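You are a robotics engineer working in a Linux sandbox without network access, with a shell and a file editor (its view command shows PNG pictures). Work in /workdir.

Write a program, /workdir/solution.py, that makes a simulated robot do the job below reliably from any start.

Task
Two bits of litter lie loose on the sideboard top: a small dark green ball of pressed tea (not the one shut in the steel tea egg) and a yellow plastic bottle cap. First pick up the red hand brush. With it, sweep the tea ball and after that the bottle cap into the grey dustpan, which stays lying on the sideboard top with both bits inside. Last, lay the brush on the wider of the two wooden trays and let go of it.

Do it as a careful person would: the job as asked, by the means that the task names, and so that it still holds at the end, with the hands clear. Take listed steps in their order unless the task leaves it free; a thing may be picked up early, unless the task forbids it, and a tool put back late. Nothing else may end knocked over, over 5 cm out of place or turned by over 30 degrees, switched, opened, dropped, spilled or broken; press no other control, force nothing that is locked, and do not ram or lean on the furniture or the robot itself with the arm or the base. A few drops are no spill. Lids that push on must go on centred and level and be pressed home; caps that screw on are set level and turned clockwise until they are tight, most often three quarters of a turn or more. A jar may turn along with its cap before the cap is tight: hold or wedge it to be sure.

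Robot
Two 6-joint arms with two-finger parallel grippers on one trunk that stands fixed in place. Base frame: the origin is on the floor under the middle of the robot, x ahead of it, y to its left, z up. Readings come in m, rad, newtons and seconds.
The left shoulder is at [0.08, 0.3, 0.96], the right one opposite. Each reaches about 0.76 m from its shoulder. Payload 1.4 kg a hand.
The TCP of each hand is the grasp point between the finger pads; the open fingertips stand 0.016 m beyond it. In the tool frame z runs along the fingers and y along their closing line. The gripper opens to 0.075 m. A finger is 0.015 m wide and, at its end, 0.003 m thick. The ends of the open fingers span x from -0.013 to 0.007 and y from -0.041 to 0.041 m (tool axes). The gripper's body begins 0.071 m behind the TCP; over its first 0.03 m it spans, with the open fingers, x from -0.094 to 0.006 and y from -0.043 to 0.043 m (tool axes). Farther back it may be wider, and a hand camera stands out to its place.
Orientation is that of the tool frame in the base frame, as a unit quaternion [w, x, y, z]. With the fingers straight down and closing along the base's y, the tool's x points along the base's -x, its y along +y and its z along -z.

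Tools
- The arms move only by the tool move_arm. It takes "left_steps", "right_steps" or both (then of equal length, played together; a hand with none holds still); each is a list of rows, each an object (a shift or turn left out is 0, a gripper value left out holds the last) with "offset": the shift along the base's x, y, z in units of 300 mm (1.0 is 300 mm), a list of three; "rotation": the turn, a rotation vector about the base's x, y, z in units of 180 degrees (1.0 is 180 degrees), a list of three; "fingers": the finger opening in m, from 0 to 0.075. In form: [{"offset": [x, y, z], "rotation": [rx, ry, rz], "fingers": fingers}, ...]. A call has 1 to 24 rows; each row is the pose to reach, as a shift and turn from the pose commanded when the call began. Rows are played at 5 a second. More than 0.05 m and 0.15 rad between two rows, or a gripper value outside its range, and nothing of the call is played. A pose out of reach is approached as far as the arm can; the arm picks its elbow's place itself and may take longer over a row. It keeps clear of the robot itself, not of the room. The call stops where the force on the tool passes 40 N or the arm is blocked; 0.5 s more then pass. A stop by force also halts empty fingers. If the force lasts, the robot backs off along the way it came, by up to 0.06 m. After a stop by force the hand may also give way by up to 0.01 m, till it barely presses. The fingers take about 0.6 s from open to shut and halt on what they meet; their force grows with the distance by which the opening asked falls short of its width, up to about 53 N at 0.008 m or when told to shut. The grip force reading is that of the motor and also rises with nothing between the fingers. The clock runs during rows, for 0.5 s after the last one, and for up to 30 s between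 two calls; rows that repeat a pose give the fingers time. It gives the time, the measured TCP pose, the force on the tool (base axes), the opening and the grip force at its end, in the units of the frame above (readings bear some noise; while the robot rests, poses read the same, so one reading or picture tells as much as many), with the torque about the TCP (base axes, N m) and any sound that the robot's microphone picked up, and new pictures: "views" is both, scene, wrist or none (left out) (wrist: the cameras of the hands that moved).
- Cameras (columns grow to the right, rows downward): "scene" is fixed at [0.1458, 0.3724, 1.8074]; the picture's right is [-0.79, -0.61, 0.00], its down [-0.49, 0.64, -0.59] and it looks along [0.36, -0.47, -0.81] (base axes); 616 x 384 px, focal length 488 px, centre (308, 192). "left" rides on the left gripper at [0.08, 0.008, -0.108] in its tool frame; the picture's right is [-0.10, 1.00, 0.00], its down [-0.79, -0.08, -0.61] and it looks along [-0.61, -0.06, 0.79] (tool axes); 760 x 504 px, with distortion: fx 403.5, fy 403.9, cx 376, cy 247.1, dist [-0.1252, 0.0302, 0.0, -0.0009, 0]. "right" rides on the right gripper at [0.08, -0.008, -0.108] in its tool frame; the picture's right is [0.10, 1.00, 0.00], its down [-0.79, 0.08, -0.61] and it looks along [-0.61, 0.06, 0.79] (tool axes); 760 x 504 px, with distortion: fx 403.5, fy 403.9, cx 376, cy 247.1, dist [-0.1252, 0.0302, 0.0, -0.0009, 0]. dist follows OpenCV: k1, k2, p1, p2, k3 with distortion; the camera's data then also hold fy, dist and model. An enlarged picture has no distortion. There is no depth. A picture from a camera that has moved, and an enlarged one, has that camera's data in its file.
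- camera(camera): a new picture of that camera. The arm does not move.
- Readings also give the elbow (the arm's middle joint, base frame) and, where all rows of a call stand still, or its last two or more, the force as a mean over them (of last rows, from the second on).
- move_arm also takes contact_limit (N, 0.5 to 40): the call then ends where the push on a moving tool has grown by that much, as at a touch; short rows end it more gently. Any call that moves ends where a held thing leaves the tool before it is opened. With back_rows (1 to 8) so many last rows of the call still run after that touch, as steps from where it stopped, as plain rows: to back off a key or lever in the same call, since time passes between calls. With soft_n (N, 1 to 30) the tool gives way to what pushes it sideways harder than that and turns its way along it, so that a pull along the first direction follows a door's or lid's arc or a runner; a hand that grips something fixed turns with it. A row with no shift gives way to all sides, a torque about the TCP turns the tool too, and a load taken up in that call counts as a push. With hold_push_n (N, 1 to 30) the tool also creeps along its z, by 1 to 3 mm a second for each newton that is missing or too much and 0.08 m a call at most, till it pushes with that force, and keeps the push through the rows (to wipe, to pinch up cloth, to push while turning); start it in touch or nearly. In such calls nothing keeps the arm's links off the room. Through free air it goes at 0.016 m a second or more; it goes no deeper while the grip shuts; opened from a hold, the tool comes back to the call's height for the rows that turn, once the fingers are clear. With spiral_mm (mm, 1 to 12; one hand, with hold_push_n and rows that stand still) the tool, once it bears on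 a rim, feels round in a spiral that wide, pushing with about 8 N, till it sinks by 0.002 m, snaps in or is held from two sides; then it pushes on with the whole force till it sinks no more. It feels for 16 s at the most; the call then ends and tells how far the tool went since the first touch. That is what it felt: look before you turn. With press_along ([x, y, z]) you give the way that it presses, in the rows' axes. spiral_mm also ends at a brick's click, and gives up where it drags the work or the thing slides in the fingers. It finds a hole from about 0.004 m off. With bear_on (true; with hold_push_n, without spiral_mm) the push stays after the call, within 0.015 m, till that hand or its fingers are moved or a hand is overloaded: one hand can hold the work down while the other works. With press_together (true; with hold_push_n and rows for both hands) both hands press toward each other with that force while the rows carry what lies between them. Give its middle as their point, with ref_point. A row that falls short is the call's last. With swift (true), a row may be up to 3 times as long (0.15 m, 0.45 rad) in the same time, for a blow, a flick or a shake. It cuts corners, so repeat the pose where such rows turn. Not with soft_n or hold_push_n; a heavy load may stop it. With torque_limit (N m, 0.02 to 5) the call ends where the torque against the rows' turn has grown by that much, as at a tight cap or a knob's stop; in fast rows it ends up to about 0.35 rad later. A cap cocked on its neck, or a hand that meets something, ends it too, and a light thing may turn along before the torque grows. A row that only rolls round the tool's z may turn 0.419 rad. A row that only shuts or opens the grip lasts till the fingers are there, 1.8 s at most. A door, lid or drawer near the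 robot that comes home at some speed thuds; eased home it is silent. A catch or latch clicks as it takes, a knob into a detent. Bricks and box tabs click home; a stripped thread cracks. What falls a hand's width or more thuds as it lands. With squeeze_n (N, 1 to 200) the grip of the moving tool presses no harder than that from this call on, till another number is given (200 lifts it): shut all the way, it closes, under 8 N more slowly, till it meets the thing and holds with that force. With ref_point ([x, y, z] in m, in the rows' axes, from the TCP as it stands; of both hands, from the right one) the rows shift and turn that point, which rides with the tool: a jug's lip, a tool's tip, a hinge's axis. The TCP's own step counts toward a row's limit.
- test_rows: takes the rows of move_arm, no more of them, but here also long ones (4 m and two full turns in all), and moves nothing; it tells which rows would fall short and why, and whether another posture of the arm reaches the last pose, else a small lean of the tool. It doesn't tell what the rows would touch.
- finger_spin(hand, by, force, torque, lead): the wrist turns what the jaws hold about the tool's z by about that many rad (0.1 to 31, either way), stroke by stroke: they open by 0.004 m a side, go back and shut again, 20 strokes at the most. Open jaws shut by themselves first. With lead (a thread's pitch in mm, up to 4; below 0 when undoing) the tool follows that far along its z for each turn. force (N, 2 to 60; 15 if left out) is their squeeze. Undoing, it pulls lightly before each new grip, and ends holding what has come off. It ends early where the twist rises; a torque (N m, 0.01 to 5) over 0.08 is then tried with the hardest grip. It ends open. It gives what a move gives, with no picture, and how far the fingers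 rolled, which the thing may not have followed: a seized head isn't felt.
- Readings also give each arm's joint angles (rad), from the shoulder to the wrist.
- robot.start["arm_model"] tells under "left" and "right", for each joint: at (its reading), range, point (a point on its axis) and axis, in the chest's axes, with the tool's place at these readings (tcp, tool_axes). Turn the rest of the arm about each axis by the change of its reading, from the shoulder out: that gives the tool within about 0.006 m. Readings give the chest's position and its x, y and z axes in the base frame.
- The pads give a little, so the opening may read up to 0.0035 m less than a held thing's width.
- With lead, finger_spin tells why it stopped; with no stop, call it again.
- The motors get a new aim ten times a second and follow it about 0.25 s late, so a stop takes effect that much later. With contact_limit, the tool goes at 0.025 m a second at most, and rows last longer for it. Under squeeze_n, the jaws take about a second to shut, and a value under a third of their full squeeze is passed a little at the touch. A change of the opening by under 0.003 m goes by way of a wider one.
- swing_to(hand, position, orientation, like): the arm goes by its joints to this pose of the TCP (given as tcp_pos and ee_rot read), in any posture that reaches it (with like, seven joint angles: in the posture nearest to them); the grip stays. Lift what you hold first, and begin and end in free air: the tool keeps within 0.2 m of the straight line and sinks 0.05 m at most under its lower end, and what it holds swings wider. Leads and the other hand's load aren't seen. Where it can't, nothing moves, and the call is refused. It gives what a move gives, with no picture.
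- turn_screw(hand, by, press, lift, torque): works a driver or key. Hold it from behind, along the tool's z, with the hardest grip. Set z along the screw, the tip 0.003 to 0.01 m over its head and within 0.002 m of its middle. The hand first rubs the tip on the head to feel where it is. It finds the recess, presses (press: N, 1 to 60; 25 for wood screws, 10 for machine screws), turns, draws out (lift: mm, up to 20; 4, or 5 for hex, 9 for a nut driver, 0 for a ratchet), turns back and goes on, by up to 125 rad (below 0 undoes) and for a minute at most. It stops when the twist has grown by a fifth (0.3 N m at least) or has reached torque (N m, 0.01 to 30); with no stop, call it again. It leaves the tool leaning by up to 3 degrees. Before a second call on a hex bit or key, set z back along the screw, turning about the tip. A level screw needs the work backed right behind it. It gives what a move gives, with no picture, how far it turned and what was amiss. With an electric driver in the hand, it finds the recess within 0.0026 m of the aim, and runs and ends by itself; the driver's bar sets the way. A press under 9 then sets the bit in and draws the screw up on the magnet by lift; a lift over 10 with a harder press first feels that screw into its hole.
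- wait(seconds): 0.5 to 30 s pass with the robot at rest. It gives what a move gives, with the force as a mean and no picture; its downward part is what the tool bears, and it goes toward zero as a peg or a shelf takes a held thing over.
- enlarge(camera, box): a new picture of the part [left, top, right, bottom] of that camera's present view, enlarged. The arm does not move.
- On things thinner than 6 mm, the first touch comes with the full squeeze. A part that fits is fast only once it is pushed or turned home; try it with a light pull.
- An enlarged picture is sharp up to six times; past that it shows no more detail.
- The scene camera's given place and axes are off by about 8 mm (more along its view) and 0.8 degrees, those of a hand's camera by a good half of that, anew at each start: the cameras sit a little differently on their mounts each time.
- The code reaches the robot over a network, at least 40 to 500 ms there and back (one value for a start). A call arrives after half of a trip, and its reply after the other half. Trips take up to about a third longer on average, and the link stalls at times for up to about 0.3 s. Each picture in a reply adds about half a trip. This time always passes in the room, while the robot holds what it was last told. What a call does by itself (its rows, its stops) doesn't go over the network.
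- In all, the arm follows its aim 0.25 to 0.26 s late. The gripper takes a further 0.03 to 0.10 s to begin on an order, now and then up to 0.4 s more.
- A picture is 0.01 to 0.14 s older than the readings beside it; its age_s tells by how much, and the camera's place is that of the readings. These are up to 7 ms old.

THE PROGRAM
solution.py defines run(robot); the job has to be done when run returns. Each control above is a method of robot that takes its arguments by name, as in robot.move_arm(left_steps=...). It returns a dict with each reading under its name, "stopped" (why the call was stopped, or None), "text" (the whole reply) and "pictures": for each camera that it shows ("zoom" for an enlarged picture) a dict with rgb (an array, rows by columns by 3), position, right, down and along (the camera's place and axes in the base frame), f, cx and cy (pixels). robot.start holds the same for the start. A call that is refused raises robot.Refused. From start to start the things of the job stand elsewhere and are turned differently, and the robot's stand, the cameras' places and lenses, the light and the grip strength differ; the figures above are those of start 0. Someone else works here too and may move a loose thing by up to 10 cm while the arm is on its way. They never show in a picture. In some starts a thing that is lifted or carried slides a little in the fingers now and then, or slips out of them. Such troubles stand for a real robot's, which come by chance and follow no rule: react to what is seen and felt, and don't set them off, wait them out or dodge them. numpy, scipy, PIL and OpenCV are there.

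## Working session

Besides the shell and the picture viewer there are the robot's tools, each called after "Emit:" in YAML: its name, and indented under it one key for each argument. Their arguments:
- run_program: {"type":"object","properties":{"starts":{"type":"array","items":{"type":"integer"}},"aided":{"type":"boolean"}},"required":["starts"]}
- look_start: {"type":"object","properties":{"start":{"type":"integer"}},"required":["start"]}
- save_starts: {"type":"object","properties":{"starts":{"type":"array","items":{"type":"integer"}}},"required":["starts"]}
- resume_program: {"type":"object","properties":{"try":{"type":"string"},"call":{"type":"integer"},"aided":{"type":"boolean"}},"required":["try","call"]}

Start 0 reads:
time: 0.0
left_tcp_pos: [0.3984, 0.3005, 0.8858]
left_ee_rot: [0.003, 0.0, 1.0, -0.004]
left_wrist_force: [-0.5, -0.2, -0.2]
left_torque: [-0.01, 0.02, 0.0]
left_width: 0.075
left_grasp_force: 0.0
left_joint angles: [-0.005, 0.466, 0.0, 1.625, 1.045, 1.562, -0.005]
left_elbow: [0.1989, 0.3011, 1.196]
right_tcp_pos: [0.3066, -0.2974, 0.8847]
right_ee_rot: [0.003, -0.005, 1.0, 0.004]
right_wrist_force: [-0.3, 0.4, 1.1]
right_torque: [0.05, -0.03, 0.01]
right_width: 0.075
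right_grasp_force: 0.0
right_joint angles: [0.005, 0.138, 0.0, 2.065, 0.934, 1.562, -0.003]
right_elbow: [0.116, -0.3002, 1.222]
chest position: [-0.0001, 0.0, 0.96]
chest axes: [[1.0, 0.0, 0.0], [0.0, 1.0, 0.0], [0.0, 0.0, 1.0]]
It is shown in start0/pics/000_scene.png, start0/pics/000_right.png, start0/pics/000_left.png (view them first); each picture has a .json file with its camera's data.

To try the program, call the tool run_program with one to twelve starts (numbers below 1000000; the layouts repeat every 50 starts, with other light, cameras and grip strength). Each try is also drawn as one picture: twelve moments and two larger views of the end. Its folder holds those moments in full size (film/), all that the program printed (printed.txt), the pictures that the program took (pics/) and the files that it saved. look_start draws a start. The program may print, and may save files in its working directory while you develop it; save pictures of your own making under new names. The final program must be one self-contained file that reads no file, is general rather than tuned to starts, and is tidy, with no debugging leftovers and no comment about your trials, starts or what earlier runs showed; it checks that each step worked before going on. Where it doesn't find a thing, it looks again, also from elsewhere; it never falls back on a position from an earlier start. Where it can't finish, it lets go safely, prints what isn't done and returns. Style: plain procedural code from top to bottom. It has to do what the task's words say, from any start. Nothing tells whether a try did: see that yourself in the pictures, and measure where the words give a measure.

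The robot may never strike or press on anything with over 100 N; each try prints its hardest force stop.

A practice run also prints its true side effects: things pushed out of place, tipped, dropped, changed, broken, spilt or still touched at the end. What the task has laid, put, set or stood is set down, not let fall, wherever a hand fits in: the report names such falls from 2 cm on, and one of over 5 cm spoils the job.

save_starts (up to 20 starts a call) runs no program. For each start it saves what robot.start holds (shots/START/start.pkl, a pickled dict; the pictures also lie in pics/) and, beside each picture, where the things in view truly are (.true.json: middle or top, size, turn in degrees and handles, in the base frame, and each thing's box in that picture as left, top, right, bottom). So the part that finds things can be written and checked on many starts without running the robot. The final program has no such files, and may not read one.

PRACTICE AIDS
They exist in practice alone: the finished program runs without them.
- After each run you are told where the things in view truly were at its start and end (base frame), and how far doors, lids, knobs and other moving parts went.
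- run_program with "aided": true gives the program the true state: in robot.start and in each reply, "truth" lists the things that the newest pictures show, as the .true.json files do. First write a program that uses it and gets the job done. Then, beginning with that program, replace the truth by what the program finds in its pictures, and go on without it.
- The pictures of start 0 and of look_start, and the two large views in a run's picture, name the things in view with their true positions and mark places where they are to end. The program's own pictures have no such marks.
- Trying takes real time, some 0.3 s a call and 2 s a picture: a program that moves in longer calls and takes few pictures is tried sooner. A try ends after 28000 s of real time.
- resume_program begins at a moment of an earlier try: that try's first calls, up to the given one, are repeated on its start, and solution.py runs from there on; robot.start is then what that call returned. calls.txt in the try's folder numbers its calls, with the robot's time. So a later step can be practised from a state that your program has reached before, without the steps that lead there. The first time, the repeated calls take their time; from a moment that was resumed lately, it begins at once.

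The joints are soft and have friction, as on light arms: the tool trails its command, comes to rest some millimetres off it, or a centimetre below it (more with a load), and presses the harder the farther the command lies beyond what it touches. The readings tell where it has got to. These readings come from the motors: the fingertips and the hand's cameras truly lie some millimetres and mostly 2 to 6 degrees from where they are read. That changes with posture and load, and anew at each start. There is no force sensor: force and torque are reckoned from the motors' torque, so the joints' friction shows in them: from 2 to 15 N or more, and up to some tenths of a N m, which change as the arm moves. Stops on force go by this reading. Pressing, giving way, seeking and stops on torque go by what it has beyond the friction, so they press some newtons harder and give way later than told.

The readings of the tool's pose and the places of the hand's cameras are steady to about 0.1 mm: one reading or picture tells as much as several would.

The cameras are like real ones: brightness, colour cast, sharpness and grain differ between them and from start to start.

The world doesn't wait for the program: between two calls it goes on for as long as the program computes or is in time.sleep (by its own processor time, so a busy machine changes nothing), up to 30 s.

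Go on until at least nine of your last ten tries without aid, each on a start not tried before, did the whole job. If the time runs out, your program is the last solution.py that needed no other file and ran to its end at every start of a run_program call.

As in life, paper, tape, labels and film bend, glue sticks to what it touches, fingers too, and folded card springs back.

```bash
cd /workdir; ls -laR . | head -50; cat start0/pics/*.json; nproc; free -g; python3 -c "import cv2, scipy, numpy; print(cv2.__version__, scipy.__version__, numpy.__version__)"
```

```text
.:
total 16
drwxr-xr-x  4 agent agent 4096 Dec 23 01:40 .
drwxr-xr-x 22 root  root  4096 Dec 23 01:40 ..
drwxr-xr-x  2 agent agent 4096 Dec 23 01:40 pics
drwxr-xr-x  3 agent agent 4096 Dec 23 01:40 start0

./pics:
total 8
drwxr-xr-x 2 agent agent 4096 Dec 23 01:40 .
drwxr-xr-x 4 agent agent 4096 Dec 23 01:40 ..

./start0:
total 12
drwxr-xr-x 3 agent agent 4096 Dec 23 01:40 .
drwxr-xr-x 4 agent agent 4096 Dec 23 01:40 ..
drwxr-xr-x 2 agent agent 4096 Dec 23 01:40 pics

./start0/pics:
total 1276
drwxr-xr-x 2 agent agent   4096 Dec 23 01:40 .
drwxr-xr-x 3 agent agent   4096 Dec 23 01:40 ..
-rw-r--r-- 1 agent agent    275 Jan  1  1970 000_left.json
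-rw-r--r-- 1 agent agent 427233 Jan  1  1970 000_left.png
-rw-r--r-- 1 agent agent    274 Jan  1  1970 000_right.json
-rw-r--r-- 1 agent agent 424565 Jan  1  1970 000_right.png
-rw-r--r-- 1 agent agent    199 Jan  1  1970 000_scene.json
-rw-r--r-- 1 agent agent 429147 Jan  1  1970 000_scene.png
{"position": [0.3185, 0.309, 0.9937], "right": [0.0978, 0.9952, -0.0069], "down": [0.7834, -0.0727, 0.6172], "along": [0.6137, -0.0658, -0.7868], "f": 403.5, "cx": 376.0, "cy": 247.1, "fy": 403.9, "dist": [-0.1252, 0.0302, 0.0, -0.0009, 0], "model": "radial", "age_s": 0.019}{"position": [0.226, -0.3072, 0.9914], "right": [-0.1068, 0.9942, 0.0079], "down": [0.7826, 0.0791, 0.6175], "along": [0.6133, 0.0721, -0.7866], "f": 403.5, "cx": 376.0, "cy": 247.1, "fy": 403.9, "dist": [-0.1252, 0.0302, 0.0, -0.0009, 0], "model": "radial", "age_s": 0.042}{"position": [0.1458, 0.3724, 1.8074], "right": [-0.7911, -0.6116, 0.0], "down": [-0.4936, 0.6385, -0.5905], "along": [0.3611, -0.4671, -0.8071], "f": 487.5, "cx": 308.0, "cy": 192.0, "age_s": 0.032}2
               total        used        free      shared  buff/cache   available
Mem:               3           0           3           0           0           3
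Swap:              0           0           0
4.12.0 1.16.1 2.3.5
```

View /workdir/start0/pics/000_scene.png

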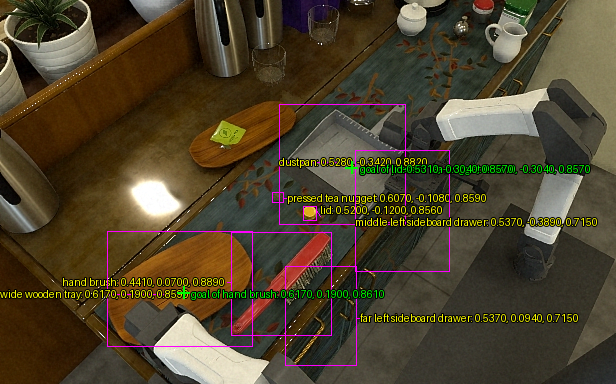

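View /workdir/start0/pics/000_right.png

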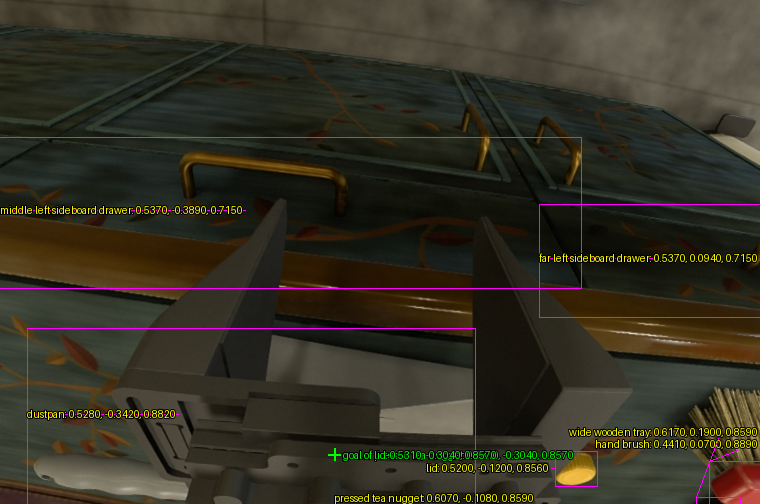

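View /workdir/start0/pics/000_left.png

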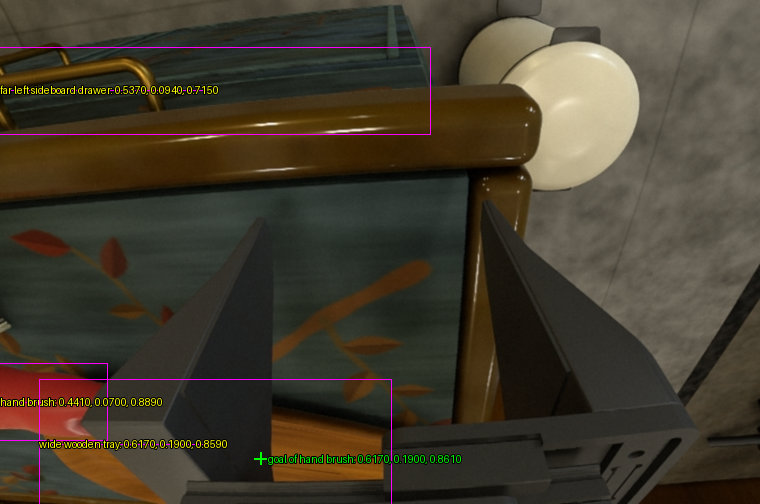

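Emit:
save_starts:
  starts: [0,1,2,3,4,5,6,7,8,9,10,11,12,13,14,15,16,17,18,19]

```text
shots/0: start.pkl, pics/000_scene.true.json, pics/000_right.true.json, pics/000_left.true.json
shots/1: start.pkl, pics/000_scene.true.json, pics/000_right.true.json, pics/000_left.true.json
shots/2: start.pkl, pics/000_scene.true.json, pics/000_right.true.json, pics/000_left.true.json
shots/3: start.pkl, pics/000_scene.true.json, pics/000_right.true.json, pics/000_left.true.json
shots/4: start.pkl, pics/000_scene.true.json, pics/000_right.true.json, pics/000_left.true.json
start 5: the simulator could not run this start; take another
shots/6: start.pkl, pics/000_scene.true.json, pics/000_right.true.json, pics/000_left.true.json
shots/7: start.pkl, pics/000_scene.true.json, pics/000_right.true.json, pics/000_left.true.json
shots/8: start.pkl, pics/000_scene.true.json, pics/000_right.true.json, pics/000_left.true.json
shots/9: start.pkl, pics/000_scene.true.json, pics/000_right.true.json, pics/000_left.true.json
shots/10: start.pkl, pics/000_scene.true.json, pics/000_right.true.json, pics/000_left.true.json
shots/11: start.pkl, pics/000_scene.true.json, pics/000_right.true.json, pics/000_left.true.json
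shots/12: start.pkl, pics/000_scene.true.json, pics/000_right.true.json, pics/000_left.true.json
shots/13: start.pkl, pics/000_scene.true.json, pics/000_right.true.json, pics/000_left.true.json
shots/14: start.pkl, pics/000_scene.true.json, pics/000_right.true.json, pics/000_left.true.json
shots/15: start.pkl, pics/000_scene.true.json, pics/000_right.true.json, pics/000_left.true.json
shots/16: start.pkl, pics/000_scene.true.json, pics/000_right.true.json, pics/000_left.true.json
shots/17: start.pkl, pics/000_scene.true.json, pics/000_right.true.json, pics/000_left.true.json
shots/18: start.pkl, pics/000_scene.true.json, pics/000_right.true.json, pics/000_left.true.json
shots/19: start.pkl, pics/000_scene.true.json, pics/000_right.true.json, pics/000_left.true.json
```

```bash
cd /workdir; ls -R shots/0; cat shots/0/pics/000_scene.true.json; python3 -c "
import pickle
s=pickle.load(open('shots/0/start.pkl','rb'))
for k,v in s.items():
    if k=='pictures':
        for c,p in v.items(): print(c,{a:(b if a!='rgb' else b.shape) for a,b in p.items()})
    else: print(k,v)
"
```

```text
shots/0:
pics
start.pkl

shots/0/pics:
000_left.json
000_left.png
000_left.true.json
000_right.json
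000_right.png
000_right.true.json
000_scene.json
000_scene.png
000_scene.true.json
{"time_s": 0.0, "things": [{"name": "hand brush", "centre": [0.441, 0.07, 0.889], "size": [0.284, 0.036, 0.078], "yaw": -91.0, "tilt": 0, "foot_top_z": [0.85, 0.928], "handles": [[0.443, 0.154, 0.913]], "box": [231, 232, 331, 335]}, {"name": "pressed tea nugget", "centre": [0.607, -0.108, 0.859], "size": [0.026, 0.026, 0.018], "yaw": -28.0, "tilt": 0, "foot_top_z": [0.85, 0.867], "box": [272, 192, 283, 202]}, {"name": "dustpan", "centre": [0.528, -0.342, 0.882], "size": [0.343, 0.245, 0.064], "yaw": 85.0, "tilt": 0, "foot_top_z": [0.85, 0.914], "handles": [[0.519, -0.46, 0.899]], "box": [279, 104, 405, 224]}, {"name": "lid", "centre": [0.52, -0.12, 0.856], "size": [0.032, 0.032, 0.013], "yaw": -90.0, "tilt": 0, "foot_top_z": [0.85, 0.863], "box": [303, 206, 316, 220]}, {"name": "wide wooden tray", "centre": [0.617, 0.19, 0.859], "size": [0.3, 0.188, 0.018], "yaw": -108.0, "tilt": 0, "foot_top_z": [0.85, 0.868], "box": [107, 231, 252, 346]}, {"name": "middle left sideboard drawer", "centre": [0.537, -0.389, 0.715], "handles": [[0.356, -0.389, 0.735]], "moves": "slides", "axis": [-1.0, 0.0, 0.0], "now": 0.0, "shut_open": [0.0, 0.32], "box": [355, 150, 449, 271]}, {"name": "far left sideboard drawer", "centre": [0.537, 0.094, 0.715], "handles": [[0.356, 0.094, 0.735]], "moves": "slides", "axis": [-1.0, 0.0, 0.0], "now": 0.0, "shut_open": [0.0, 0.32], "box": [285, 266, 356, 365]}]}stopped None
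text time: 0.0
left_tcp_pos: [0.3984, 0.3005, 0.8858]
left_ee_rot: [0.003, 0.0, 1.0, -0.004]
left_wrist_force: [-0.5, -0.2, -0.2]
left_torque: [-0.01, 0.02, 0.0]
left_width: 0.075
left_grasp_force: 0.0
left_joint angles: [-0.005, 0.466, 0.0, 1.625, 1.045, 1.562, -0.005]
left_elbow: [0.1989, 0.3011, 1.196]
right_tcp_pos: [0.3066, -0.2974, 0.8847]
right_ee_rot: [0.003, -0.005, 1.0, 0.004]
right_wrist_force: [-0.3, 0.4, 1.1]
right_torque: [0.05, -0.03, 0.01]
right_width: 0.075
right_grasp_force: 0.0
right_joint angles: [0.005, 0.138, 0.0, 2.065, 0.934, 1.562, -0.003]
right_elbow: [0.116, -0.3002, 1.222]
chest position: [-0.0001, 0.0, 0.96]
chest axes: [[1.0, 0.0, 0.0], [0.0, 1.0, 0.0], [0.0, 0.0, 1.0]]
time 0.0
left_tcp_pos [0.3984, 0.3005, 0.8858]
left_ee_rot [0.003, 0.0, 1.0, -0.004]
left_wrist_force [-0.5, -0.2, -0.2]
left_torque [-0.01, 0.02, 0.0]
left_width 0.075
left_grasp_force 0.0
left_joint angles [-0.005, 0.466, 0.0, 1.625, 1.045, 1.562, -0.005]
left_elbow [0.1989, 0.3011, 1.196]
right_tcp_pos [0.3066, -0.2974, 0.8847]
right_ee_rot [0.003, -0.005, 1.0, 0.004]
right_wrist_force [-0.3, 0.4, 1.1]
right_torque [0.05, -0.03, 0.01]
right_width 0.075
right_grasp_force 0.0
right_joint angles [0.005, 0.138, 0.0, 2.065, 0.934, 1.562, -0.003]
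right_elbow [0.116, -0.3002, 1.222]
chest position [-0.0001, 0.0, 0.96]
chest axes [[1.0, 0.0, 0.0], [0.0, 1.0, 0.0], [0.0, 0.0, 1.0]]
scene {'position': array([0.1458, 0.3724, 1.8074]), 'right': array([-0.7911, -0.6116,  0.    ]), 'down': array([-0.4936,  0.6385, -0.5905]), 'along': array([ 0.3611, -0.4671, -0.8071]), 'f': 487.5, 'cx': 308.0, 'cy': 192.0, 'age_s': 0.032, 'rgb': (384, 616, 3)}
right {'position': array([ 0.226 , -0.3072,  0.9914]), 'right': array([-0.1068,  0.9942,  0.0079]), 'down': array([0.7826, 0.0791, 0.6175]), 'along': array([ 0.6133,  0.0721, -0.7866]), 'f': 403.5, 'cx': 376.0, 'cy': 247.1, 'fy': 403.9, 'dist': array([-0.1252,  0.0302,  0.    , -0.0009,  0.    ]), 'model': 'radial', 'age_s': 0.042, 'rgb': (504, 760, 3)}
left {'position': array([0.3185, 0.309 , 0.9937]), 'right': array([ 0.0978,  0.9952, -0.0069]), 'down': array([ 0.7834, -0.0727,  0.6172]), 'along': array([ 0.6137, -0.0658, -0.7868]), 'f': 403.5, 'cx': 376.0, 'cy': 247.1, 'fy': 403.9, 'dist': array([-0.1252,  0.0302,  0.    , -0.0009,  0.    ]), 'model': 'radial', 'age_s': 0.019, 'rgb': (504, 760, 3)}
arm_model {'left': {'at': [-0.00471, 0.46583, 0.0, 1.62473, 1.04545, 1.56277, -0.00454], 'range': [[-2.58309, 3.01942], [-1.53589, 2.05949], [0.0, 0.0], [0.03491, 3.05433], [-1.53589, 1.53589], [0.03491, 3.10669], [-2.05949, 2.05949]], 'point': [[0.06, 0.3, -0.0409], [0.08, 0.3001, 0.0], [0.08, 0.3001, 0.0], [0.1986, 0.3006, 0.2359], [0.441, 0.3017, 0.1663], [0.4809, 0.3019, 0.0925], [0.4416, 0.3015, 0.057]], 'axis': [[0.0, 0.0, -1.0], [-0.0046, 1.0, 0.0], [0.0, 0.0, 0.0], [-0.0046, 1.0, 0.0], [-0.0046, 1.0, 0.0], [1.0, 0.0046, 0.0055], [-0.0055, 0.008, 1.0]], 'slides': [False, False, False, False, False, False, False], 'tcp': [0.3983, 0.3004, -0.0743], 'tool_axes': [[-1.0, 0.0, -0.0055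], [0.0, 1.0, -0.008], [0.0055, -0.008, -1.0]]}, 'right': {'at': [0.00541, 0.13753, 0.0, 2.06542, 0.93305, 1.56242, -0.00419], 'range': [[-2.58309, 3.01942], [-1.53589, 2.05949], [0.0, 0.0], [0.03491, 3.05433], [-1.53589, 1.53589], [0.03491, 3.10669], [-2.05949, 2.05949]], 'point': [[0.06, -0.3, -0.0409], [0.08, -0.2999, 0.0], [0.08, -0.2999, 0.0], [0.1162, -0.2997, 0.2615], [0.3493, -0.2984, 0.1651], [0.3892, -0.2982, 0.0913], [0.3499, -0.2981, 0.0558]], 'axis': [[0.0, 0.0, 1.0], [-0.0054, 1.0, 0.0], [0.0, 0.0, 0.0], [-0.0054, 1.0, 0.0], [-0.0054, 1.0, 0.0], [-1.0, -0.0054, -0.0055], [0.0055, 0.0084, -1.0]], 'slides': [False, False, False, False, False, False, False], 'tcp': [0.3066, -0.2975, -0.0754], 'tool_axes': [[-0.9999, -0.0096, -0.0055], [-0.0097, 0.9999, 0.0083], [0.0055, 0.0084, -1.0]]}}
```

Emit:
save_starts:
  starts: [20,21,22,23,24,25,26,27,28,29,30,31,32,33,34,35]

```text
shots/20: start.pkl, pics/000_scene.true.json, pics/000_right.true.json, pics/000_left.true.json
shots/21: start.pkl, pics/000_scene.true.json, pics/000_right.true.json, pics/000_left.true.json
shots/22: start.pkl, pics/000_scene.true.json, pics/000_right.true.json, pics/000_left.true.json
shots/23: start.pkl, pics/000_scene.true.json, pics/000_right.true.json, pics/000_left.true.json
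shots/24: start.pkl, pics/000_scene.true.json, pics/000_right.true.json, pics/000_left.true.json
shots/25: start.pkl, pics/000_scene.true.json, pics/000_right.true.json, pics/000_left.true.json
shots/26: start.pkl, pics/000_scene.true.json, pics/000_right.true.json, pics/000_left.true.json
shots/27: start.pkl, pics/000_scene.true.json, pics/000_right.true.json, pics/000_left.true.json
shots/28: start.pkl, pics/000_scene.true.json, pics/000_right.true.json, pics/000_left.true.json
shots/29: start.pkl, pics/000_scene.true.json, pics/000_right.true.json, pics/000_left.true.json
shots/30: start.pkl, pics/000_scene.true.json, pics/000_right.true.json, pics/000_left.true.json
shots/31: start.pkl, pics/000_scene.true.json, pics/000_right.true.json, pics/000_left.true.json
shots/32: start.pkl, pics/000_scene.true.json, pics/000_right.true.json, pics/000_left.true.json
shots/33: start.pkl, pics/000_scene.true.json, pics/000_right.true.json, pics/000_left.true.json
shots/34: start.pkl, pics/000_scene.true.json, pics/000_right.true.json, pics/000_left.true.json
shots/35: start.pkl, pics/000_scene.true.json, pics/000_right.true.json, pics/000_left.true.json
```

```bash
cd /workdir; mkdir -p dev; cat > dev/summ.py <<'E'
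import pickle, json, glob, os, numpy as np
ids=sorted(int(os.path.basename(d)) for d in glob.glob('shots/*'))
for i in ids:
    s=pickle.load(open(f'shots/{i}/start.pkl','rb'))
    t={x['name']:x for x in json.load(open(f'shots/{i}/pics/000_scene.true.json'))['things']}
    p=s['pictures']['scene']
    print(i,'cam',p['position'],p['along'],p['f'],'L',s['left_tcp_pos'],'R',s['right_tcp_pos'])
    for n,x in t.items():
        if 'size' in x: print('    ',n,x['centre'],x['size'],x['yaw'],x['tilt'],x['foot_top_z'],x.get('handles'))
        else: print('    ',n,x['centre'],x['axis'])
E
python3 dev/summ.py | head -150
```

```text
0 cam [0.1458 0.3724 1.8074] [ 0.3611 -0.4671 -0.8071] 487.5 L [0.3984, 0.3005, 0.8858] R [0.3066, -0.2974, 0.8847]
     hand brush [0.441, 0.07, 0.889] [0.284, 0.036, 0.078] -91.0 0 [0.85, 0.928] [[0.443, 0.154, 0.913]]
     pressed tea nugget [0.607, -0.108, 0.859] [0.026, 0.026, 0.018] -28.0 0 [0.85, 0.867] None
     dustpan [0.528, -0.342, 0.882] [0.343, 0.245, 0.064] 85.0 0 [0.85, 0.914] [[0.519, -0.46, 0.899]]
     lid [0.52, -0.12, 0.856] [0.032, 0.032, 0.013] -90.0 0 [0.85, 0.863] None
     wide wooden tray [0.617, 0.19, 0.859] [0.3, 0.188, 0.018] -108.0 0 [0.85, 0.868] None
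     middle left sideboard drawer [0.537, -0.389, 0.715] [-1.0, 0.0, 0.0]
     far left sideboard drawer [0.537, 0.094, 0.715] [-1.0, 0.0, 0.0]
1 cam [ 0.1393 -0.5085  1.7525] [ 0.3984  0.4586 -0.7943] 418.6 L [0.3978, 0.3025, 0.8864] R [0.3069, -0.2994, 0.8845]
     hand brush [0.488, 0.214, 0.889] [0.284, 0.036, 0.078] -90.0 0 [0.85, 0.928] [[0.488, 0.299, 0.913]]
     pressed tea nugget [0.483, 0.021, 0.859] [0.026, 0.026, 0.018] 38.0 0 [0.85, 0.867] None
     dustpan [0.527, -0.32, 0.882] [0.343, 0.245, 0.064] 91.0 0 [0.85, 0.914] [[0.529, -0.438, 0.899]]
     lid [0.52, -0.07, 0.856] [0.032, 0.032, 0.013] -90.0 0 [0.85, 0.863] None
     wide wooden tray [0.718, 0.208, 0.859] [0.3, 0.188, 0.018] 90.0 0 [0.85, 0.868] None
     far left sideboard drawer [0.537, 0.144, 0.715] [-1.0, 0.0, 0.0]
     middle left sideboard drawer [0.537, -0.339, 0.715] [-1.0, 0.0, 0.0]
2 cam [1.0648 0.6151 1.6974] [-0.5204 -0.5298 -0.6697] 478.5 L [0.2987, 0.5626, 0.889] R [0.3978, -0.3005, 0.8853]
     hand brush [0.451, 0.312, 0.889] [0.284, 0.036, 0.078] -104.0 0 [0.85, 0.928] [[0.471, 0.394, 0.913]]
     pressed tea nugget [0.542, 0.061, 0.859] [0.026, 0.026, 0.018] -96.0 0 [0.85, 0.867] None
     dustpan [0.59, -0.258, 0.882] [0.343, 0.245, 0.064] 90.0 0 [0.85, 0.914] [[0.59, -0.377, 0.899]]
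     lid [0.52, -0.02, 0.856] [0.032, 0.032, 0.013] -90.0 0 [0.85, 0.863] None
     wide wooden tray [0.702, 0.248, 0.859] [0.3, 0.188, 0.018] -180.0 0 [0.85, 0.868] None
     middle left sideboard drawer [0.537, -0.289, 0.715] [-1.0, 0.0, 0.0]
     narrow wooden tray [0.802, -0.107, 0.859] [0.3, 0.14, 0.018] -105.0 0 [0.85, 0.868] None
3 cam [ 0.3615 -0.6655  1.7762] [ 0.1882  0.5709 -0.7992] 404.2 L [0.3976, 0.3031, 0.8854] R [0.3987, -0.3009, 0.8839]
     hand brush [0.479, 0.097, 0.889] [0.284, 0.036, 0.078] -58.0 0 [0.85, 0.928] [[0.434, 0.169, 0.913]]
     pressed tea nugget [0.643, -0.078, 0.859] [0.026, 0.026, 0.018] -154.0 0 [0.85, 0.867] None
     dustpan [0.602, -0.351, 0.882] [0.343, 0.245, 0.064] 89.0 0 [0.85, 0.914] [[0.599, -0.469, 0.899]]
     lid [0.57, -0.07, 0.856] [0.032, 0.032, 0.013] -90.0 0 [0.85, 0.863] None
     wide wooden tray [0.704, 0.238, 0.859] [0.3, 0.188, 0.018] 101.0 0 [0.85, 0.868] None
     middle left sideboard drawer [0.587, -0.339, 0.715] [-1.0, 0.0, 0.0]
     far left sideboard drawer [0.587, 0.144, 0.715] [-1.0, 0.0, 0.0]
4 cam [1.1221 0.5859 1.6311] [-0.6236 -0.4663 -0.6274] 486.3 L [0.297, 0.5614, 0.8901] R [0.3994, -0.3, 0.886]
     hand brush [0.41, 0.305, 0.889] [0.284, 0.036, 0.078] -73.0 0 [0.85, 0.928] [[0.385, 0.386, 0.913]]
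     pressed tea nugget [0.664, 0.056, 0.859] [0.026, 0.026, 0.018] -97.0 0 [0.85, 0.867] None
     dustpan [0.59, -0.258, 0.882] [0.343, 0.245, 0.064] 90.0 0 [0.85, 0.914] [[0.59, -0.377, 0.899]]
     lid [0.52, -0.02, 0.856] [0.032, 0.032, 0.013] -90.0 0 [0.85, 0.863] None
     wide wooden tray [0.705, 0.292, 0.859] [0.3, 0.188, 0.018] -98.0 0 [0.85, 0.868] None
     middle left sideboard drawer [0.537, -0.289, 0.715] [-1.0, 0.0, 0.0]
     narrow wooden tray [0.802, -0.107, 0.859] [0.3, 0.14, 0.018] -105.0 0 [0.85, 0.868] None
6 cam [ 1.2555 -0.1686  1.6466] [-0.6949  0.0939 -0.7129] 459.6 L [0.3979, 0.2998, 0.886] R [0.3978, -0.2979, 0.8845]
     hand brush [0.474, 0.158, 0.889] [0.284, 0.036, 0.078] 94.0 0 [0.85, 0.928] [[0.479, 0.074, 0.913]]
     pressed tea nugget [0.603, -0.007, 0.859] [0.026, 0.026, 0.018] 93.0 0 [0.85, 0.867] None
     dustpan [0.59, -0.308, 0.882] [0.343, 0.245, 0.064] 90.0 0 [0.85, 0.914] [[0.59, -0.427, 0.899]]
     lid [0.52, -0.07, 0.856] [0.032, 0.032, 0.013] -90.0 0 [0.85, 0.863] None
     wide wooden tray [0.741, 0.221, 0.859] [0.3, 0.188, 0.018] -55.0 0 [0.85, 0.868] None
     middle left sideboard drawer [0.537, -0.339, 0.715] [-1.0, 0.0, 0.0]
     far left sideboard drawer [0.537, 0.144, 0.715] [-1.0, 0.0, 0.0]
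     narrow wooden tray [0.802, -0.157, 0.859] [0.3, 0.14, 0.018] -105.0 0 [0.85, 0.868] None
7 cam [ 0.977  -0.7092  1.5534] [-0.3583  0.6466 -0.6734] 394.4 L [0.3979, 0.3008, 0.8861] R [0.3979, -0.3029, 0.8848]
     hand brush [0.473, 0.187, 0.889] [0.284, 0.036, 0.078] 67.0 0 [0.85, 0.928] [[0.44, 0.109, 0.913]]
     pressed tea nugget [0.694, 0.0, 0.859] [0.026, 0.026, 0.018] 20.0 0 [0.85, 0.867] None
     dustpan [0.568, -0.294, 0.882] [0.343, 0.245, 0.064] 77.0 0 [0.85, 0.914] [[0.54, -0.41, 0.899]]
     lid [0.57, -0.02, 0.856] [0.032, 0.032, 0.013] -90.0 0 [0.85, 0.863] None
     wide wooden tray [0.746, 0.247, 0.859] [0.3, 0.188, 0.018] -170.0 0 [0.85, 0.868] None
     middle left sideboard drawer [0.587, -0.289, 0.715] [-1.0, 0.0, 0.0]
     far left sideboard drawer [0.587, 0.194, 0.715] [-1.0, 0.0, 0.0]
8 cam [ 1.1245 -0.4377  1.5736] [-0.6046  0.417  -0.6786] 430.8 L [0.3985, 0.3024, 0.8867] R [0.3979, -0.2971, 0.8847]
     hand brush [0.388, 0.14, 0.889] [0.284, 0.036, 0.078] -85.0 0 [0.85, 0.928] [[0.38, 0.225, 0.913]]
     pressed tea nugget [0.662, -0.006, 0.859] [0.026, 0.026, 0.018] 129.0 0 [0.85, 0.867] None
     dustpan [0.59, -0.258, 0.882] [0.343, 0.245, 0.064] 90.0 0 [0.85, 0.914] [[0.59, -0.377, 0.899]]
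     lid [0.52, -0.02, 0.856] [0.032, 0.032, 0.013] -90.0 0 [0.85, 0.863] None
     wide wooden tray [0.593, 0.307, 0.859] [0.3, 0.188, 0.018] 8.0 0 [0.85, 0.868] None
     middle left sideboard drawer [0.537, -0.289, 0.715] [-1.0, 0.0, 0.0]
     far left sideboard drawer [0.537, 0.194, 0.715] [-1.0, 0.0, 0.0]
     narrow wooden tray [0.802, -0.107, 0.859] [0.3, 0.14, 0.018] -105.0 0 [0.85, 0.868] None
9 cam [1.249  0.222  1.5352] [-0.7286 -0.3006 -0.6155] 436.0 L [0.3056, 0.2999, 0.8842] R [0.3969, -0.3028, 0.8837]
     hand brush [0.407, 0.158, 0.889] [0.284, 0.036, 0.078] 100.0 0 [0.85, 0.928] [[0.422, 0.075, 0.913]]
     pressed tea nugget [0.567, -0.081, 0.859] [0.026, 0.026, 0.018] 108.0 0 [0.85, 0.867] None
     dustpan [0.59, -0.308, 0.882] [0.343, 0.245, 0.064] 90.0 0 [0.85, 0.914] [[0.59, -0.427, 0.899]]
     lid [0.52, -0.07, 0.856] [0.032, 0.032, 0.013] -90.0 0 [0.85, 0.863] None
     wide wooden tray [0.744, 0.197, 0.859] [0.3, 0.188, 0.018] -76.0 0 [0.85, 0.868] None
     middle left sideboard drawer [0.537, -0.339, 0.715] [-1.0, 0.0, 0.0]
     far left sideboard drawer [0.537, 0.144, 0.715] [-1.0, 0.0, 0.0]
     narrow wooden tray [0.802, -0.157, 0.859] [0.3, 0.14, 0.018] -105.0 0 [0.85, 0.868] None
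10 cam [ 0.9086 -0.7572  1.6296] [-0.3629  0.5821 -0.7276] 368.4 L [0.3985, 0.3004, 0.8855] R [0.3964, -0.303, 0.8843]
     hand brush [0.456, 0.161, 0.889] [0.284, 0.036, 0.078] 75.0 0 [0.85, 0.928] [[0.434, 0.079, 0.913]]
     pressed tea nugget [0.609, -0.132, 0.859] [0.026, 0.026, 0.018] -74.0 0 [0.85, 0.867] None
     dustpan [0.571, -0.372, 0.882] [0.343, 0.245, 0.064] 99.0 0 [0.85, 0.914] [[0.589, -0.489, 0.899]]
     lid [0.57, -0.07, 0.856] [0.032, 0.032, 0.013] -90.0 0 [0.85, 0.863] None
     wide wooden tray [0.71, 0.185, 0.859] [0.3, 0.188, 0.018] -101.0 0 [0.85, 0.868] None
     middle left sideboard drawer [0.587, -0.339, 0.715] [-1.0, 0.0, 0.0]
     far left sideboard drawer [0.587, 0.144, 0.715] [-1.0, 0.0, 0.0]
11 cam [ 1.1542 -0.0403  1.655 ] [-0.7116 -0.0239 -0.7022] 479.3 L [0.3061, 0.2993, 0.8849] R [0.3062, -0.3006, 0.8845]
     hand brush [0.455, 0.23, 0.889] [0.284, 0.036, 0.078] -85.0 0 [0.85, 0.928] [[0.447, 0.315, 0.913]]
     pressed tea nugget [0.637, -0.025, 0.859] [0.026, 0.026, 0.018] 62.0 0 [0.85, 0.867] None
     dustpan [0.493, -0.299, 0.882] [0.343, 0.245, 0.064] 89.0 0 [0.85, 0.914] [[0.492, -0.417, 0.899]]
     lid [0.52, -0.07, 0.856] [0.032, 0.032, 0.013] -90.0 0 [0.85, 0.863] None
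     wide wooden tray [0.643, 0.228, 0.859] [0.3, 0.188, 0.018] 92.0 0 [0.85, 0.868] None
     middle left sideboard drawer [0.537, -0.339, 0.715] [-1.0, 0.0, 0.0]
     far left sideboard drawer [0.537, 0.144, 0.715] [-1.0, 0.0, 0.0]
12 cam [1.0388 0.5584 1.7293] [-0.5136 -0.5157 -0.6857] 505.0 L [0.3229, 0.5413, 0.8867] R [0.3963, -0.297, 0.8847]
     hand brush [0.428, 0.287, 0.889] [0.284, 0.036, 0.078] -106.0 0 [0.85, 0.928] [[0.451, 0.369, 0.913]]
     pressed tea nugget [0.645, -0.049, 0.859] [0.026, 0.026, 0.018] 18.0 0 [0.85, 0.867] None
     dustpan [0.59, -0.308, 0.882] [0.343, 0.245, 0.064] 90.0 0 [0.85, 0.914] [[0.59, -0.427, 0.899]]
     lid [0.52, -0.07, 0.856] [0.032, 0.032, 0.013] -90.0 0 [0.85, 0.863] None
     wide wooden tray [0.685, 0.217, 0.859] [0.3, 0.188, 0.018] -42.0 0 [0.85, 0.868] None
     middle left sideboard drawer [0.537, -0.339, 0.715] [-1.0, 0.0, 0.0]
     narrow wooden tray [0.802, -0.157, 0.859] [0.3, 0.14, 0.018] -105.0 0 [0.85, 0.868] None
13 cam [1.0125 0.3823 1.7087] [-0.4778 -0.4549 -0.7515] 415.3 L [0.3973, 0.3015, 0.8858] R [0.3979, -0.2998, 0.8844]
     hand brush [0.462, 0.081, 0.889] [0.284, 0.036, 0.078] 89.0 0 [0.85, 0.928] [[0.461, -0.003, 0.913]]
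     pressed tea nugget [0.582, -0.047, 0.859] [0.026, 0.026, 0.018] -45.0 0 [0.85, 0.867] None
     dustpan [0.59, -0.358, 0.882] [0.343, 0.245, 0.064] 90.0 0 [0.85, 0.914] [[0.59, -0.477, 0.899]]
     lid [0.52, -0.12, 0.856] [0.032, 0.032, 0.013] -90.0 0 [0.85, 0.863] None
     wide wooden tray [0.745, 0.18, 0.859] [0.3, 0.188, 0.018] 65.0 0 [0.85, 0.868] None
     middle left sideboard drawer [0.537, -0.389, 0.715] [-1.0, 0.0, 0.0]
     far left sideboard drawer [0.537, 0.094, 0.715] [-1.0, 0.0, 0.0]
     narrow wooden tray [0.802, -0.207, 0.859] [0.3, 0.14, 0.018] -105.0 0 [0.85, 0.868] NoneTraceback (most recent call last):
  File "/workdir/dev/summ.py", line 10, in <module>
    else: print('    ',n,x['centre'],x['axis'])
                                     ~^^^^^^^^
KeyError: 'axis'
```

```bash
cd /workdir; cat > dev/summ.py <<'E'
import pickle, json, glob, os, numpy as np, cv2
ids=sorted(int(os.path.basename(d)) for d in glob.glob('shots/*'))
names=set()
for i in ids:
    s=pickle.load(open(f'shots/{i}/start.pkl','rb'))
    t={x['name']:x for x in json.load(open(f'shots/{i}/pics/000_scene.true.json'))['things']}
    names|=set(t)
    f=lambda n:('%.2f %.2f %4d'%(*t[n]['centre'][:2],t[n]['yaw']) if n in t else '---')
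    if i>13: print(i,'B',f('hand brush'),'| T',f('pressed tea nugget')[:-5],'| C',f('lid')[:-5],'| D',f('dustpan'),'| W',f('wide wooden tray'),'| L',np.round(s['left_tcp_pos'],2),'R',np.round(s['right_tcp_pos'],2))
print(names)
for k in range(0,len(ids),9):
    ims=[]
    for i in ids[k:k+9]:
        im=cv2.imread(f'shots/{i}/pics/000_scene.png'); cv2.putText(im,str(i),(5,25),0,0.9,(0,255,255),2); ims.append(im)
    while len(ims)<9: ims.append(ims[0]*0)
    cv2.imwrite(f'dev/m{k//9}.jpg',np.vstack([np.hstack(ims[j:j+3]) for j in (0,3,6)]),[1,92])
E
python3 dev/summ.py
```

```text
14 B 0.45 0.20  124 | T 0.64 -0.00 | C 0.52 -0.07 | D 0.49 -0.31   -3 | W 0.70 0.29 -110 | L [0.31 0.3  0.89] R [ 0.39 -0.3   0.89]
15 B 0.40 0.18   81 | T 0.47 0.00 | C 0.52 -0.07 | D 0.59 -0.31   90 | W 0.72 0.23  -45 | L [0.31 0.3  0.89] R [ 0.4  -0.3   0.88]
16 B 0.48 0.14  -92 | T 0.52 -0.04 | C 0.57 -0.12 | D 0.64 -0.36   90 | W 0.77 0.22   -2 | L [0.4  0.3  0.89] R [ 0.4  -0.3   0.88]
17 B 0.46 0.14   79 | T 0.67 0.01 | C 0.57 -0.07 | D 0.60 -0.34   92 | W 0.73 0.27   69 | L [0.4  0.3  0.89] R [ 0.4  -0.3   0.88]
18 B 0.41 0.22  -77 | T 0.46 0.01 | C 0.52 -0.02 | D 0.59 -0.26   90 | W 0.70 0.28   23 | L [0.5  0.3  0.88] R [ 0.4  -0.3   0.88]
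19 B 0.49 0.30  -82 | T 0.70 -0.00 | C 0.57 -0.07 | D 0.64 -0.31   90 | W 0.74 0.28  -91 | L [0.31 0.55 0.89] R [ 0.4  -0.3   0.88]
20 B 0.43 0.17  -78 | T 0.47 -0.09 | C 0.52 -0.07 | D 0.49 -0.32   93 | W 0.68 0.24  147 | L [0.3  0.3  0.89] R [ 0.4  -0.3   0.89]
21 B 0.35 -0.02   96 | T 0.62 -0.07 | C 0.47 -0.07 | D 0.54 -0.31   90 | W 0.61 0.20 -152 | L [0.4  0.3  0.89] R [ 0.31 -0.3   0.88]
22 B 0.41 0.26  -92 | T 0.41 -0.05 | C 0.47 -0.07 | D 0.43 -0.27    0 | W 0.62 0.28   88 | L [0.32 0.54 0.89] R [ 0.5  -0.3   0.88]
23 B 0.49 0.29  -93 | T 0.56 0.03 | C 0.52 -0.07 | D 0.59 -0.31   90 | W 0.67 0.25  106 | L [0.31 0.55 0.89] R [ 0.4  -0.3   0.88]
24 B 0.41 0.24  -85 | T 0.58 -0.07 | C 0.52 -0.07 | D 0.59 -0.31   90 | W 0.66 0.20 -132 | L [0.31 0.3  0.89] R [ 0.4  -0.3   0.88]
25 B 0.40 0.19   77 | T 0.56 0.05 | C 0.52 -0.02 | D 0.59 -0.26   90 | W 0.68 0.26    2 | L [0.31 0.3  0.89] R [ 0.39 -0.3   0.89]
26 B 0.50 0.31  -87 | T 0.65 -0.00 | C 0.62 -0.07 | D 0.69 -0.31   90 | W 0.78 0.27  102 | L [0.32 0.55 0.89] R [ 0.4  -0.3   0.88]
27 B 0.41 0.16   97 | T 0.42 -0.01 | C 0.47 -0.07 | D 0.54 -0.31   90 | W 0.65 0.13    3 | L [0.31 0.3  0.89] R [ 0.31 -0.3   0.88]
28 B 0.42 0.09   80 | T 0.61 -0.03 | C 0.52 -0.07 | D 0.50 -0.36   90 | W 0.72 0.24  123 | L [0.4  0.3  0.89] R [ 0.4  -0.3   0.89]
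29 B 0.45 0.31  -80 | T 0.64 -0.02 | C 0.52 -0.02 | D 0.50 -0.25    3 | W 0.70 0.34 -138 | L [0.3  0.56 0.89] R [ 0.5  -0.3   0.88]
30 B 0.46 0.20   75 | T 0.49 0.00 | C 0.52 -0.07 | D 0.49 -0.33   91 | W 0.65 0.19   90 | L [0.4  0.3  0.89] R [ 0.4  -0.3   0.88]
31 B 0.42 0.02   78 | T 0.65 -0.03 | C 0.52 -0.07 | D 0.59 -0.31   90 | W 0.67 0.25   52 | L [0.4  0.3  0.88] R [ 0.4  -0.3   0.88]
32 B 0.47 0.25  -77 | T 0.64 -0.00 | C 0.57 -0.07 | D 0.51 -0.34   91 | W 0.71 0.21  -21 | L [0.31 0.3  0.89] R [ 0.4  -0.3   0.88]
33 B 0.49 0.21  -83 | T 0.67 0.01 | C 0.57 -0.02 | D 0.64 -0.26   90 | W 0.72 0.18 -172 | L [0.31 0.3  0.89] R [ 0.4  -0.3   0.88]
34 B 0.45 0.26 -126 | T 0.52 0.00 | C 0.52 -0.07 | D 0.59 -0.31   90 | W 0.73 0.20 -125 | L [0.31 0.3  0.88] R [ 0.4  -0.3   0.88]
35 B 0.45 0.19  -89 | T 0.58 -0.01 | C 0.57 -0.12 | D 0.58 -0.41   95 | W 0.74 0.24 -129 | L [0.3  0.3  0.89] R [ 0.4  -0.3   0.88]
{'dustpan', 'hand brush', 'middle left sideboard drawer', 'glass', 'narrow wooden tray', 'wide wooden tray', 'pressed tea nugget', 'empty tea wrapper', 'lid', 'far left sideboard drawer', 'torn wrapper scrap'}
```

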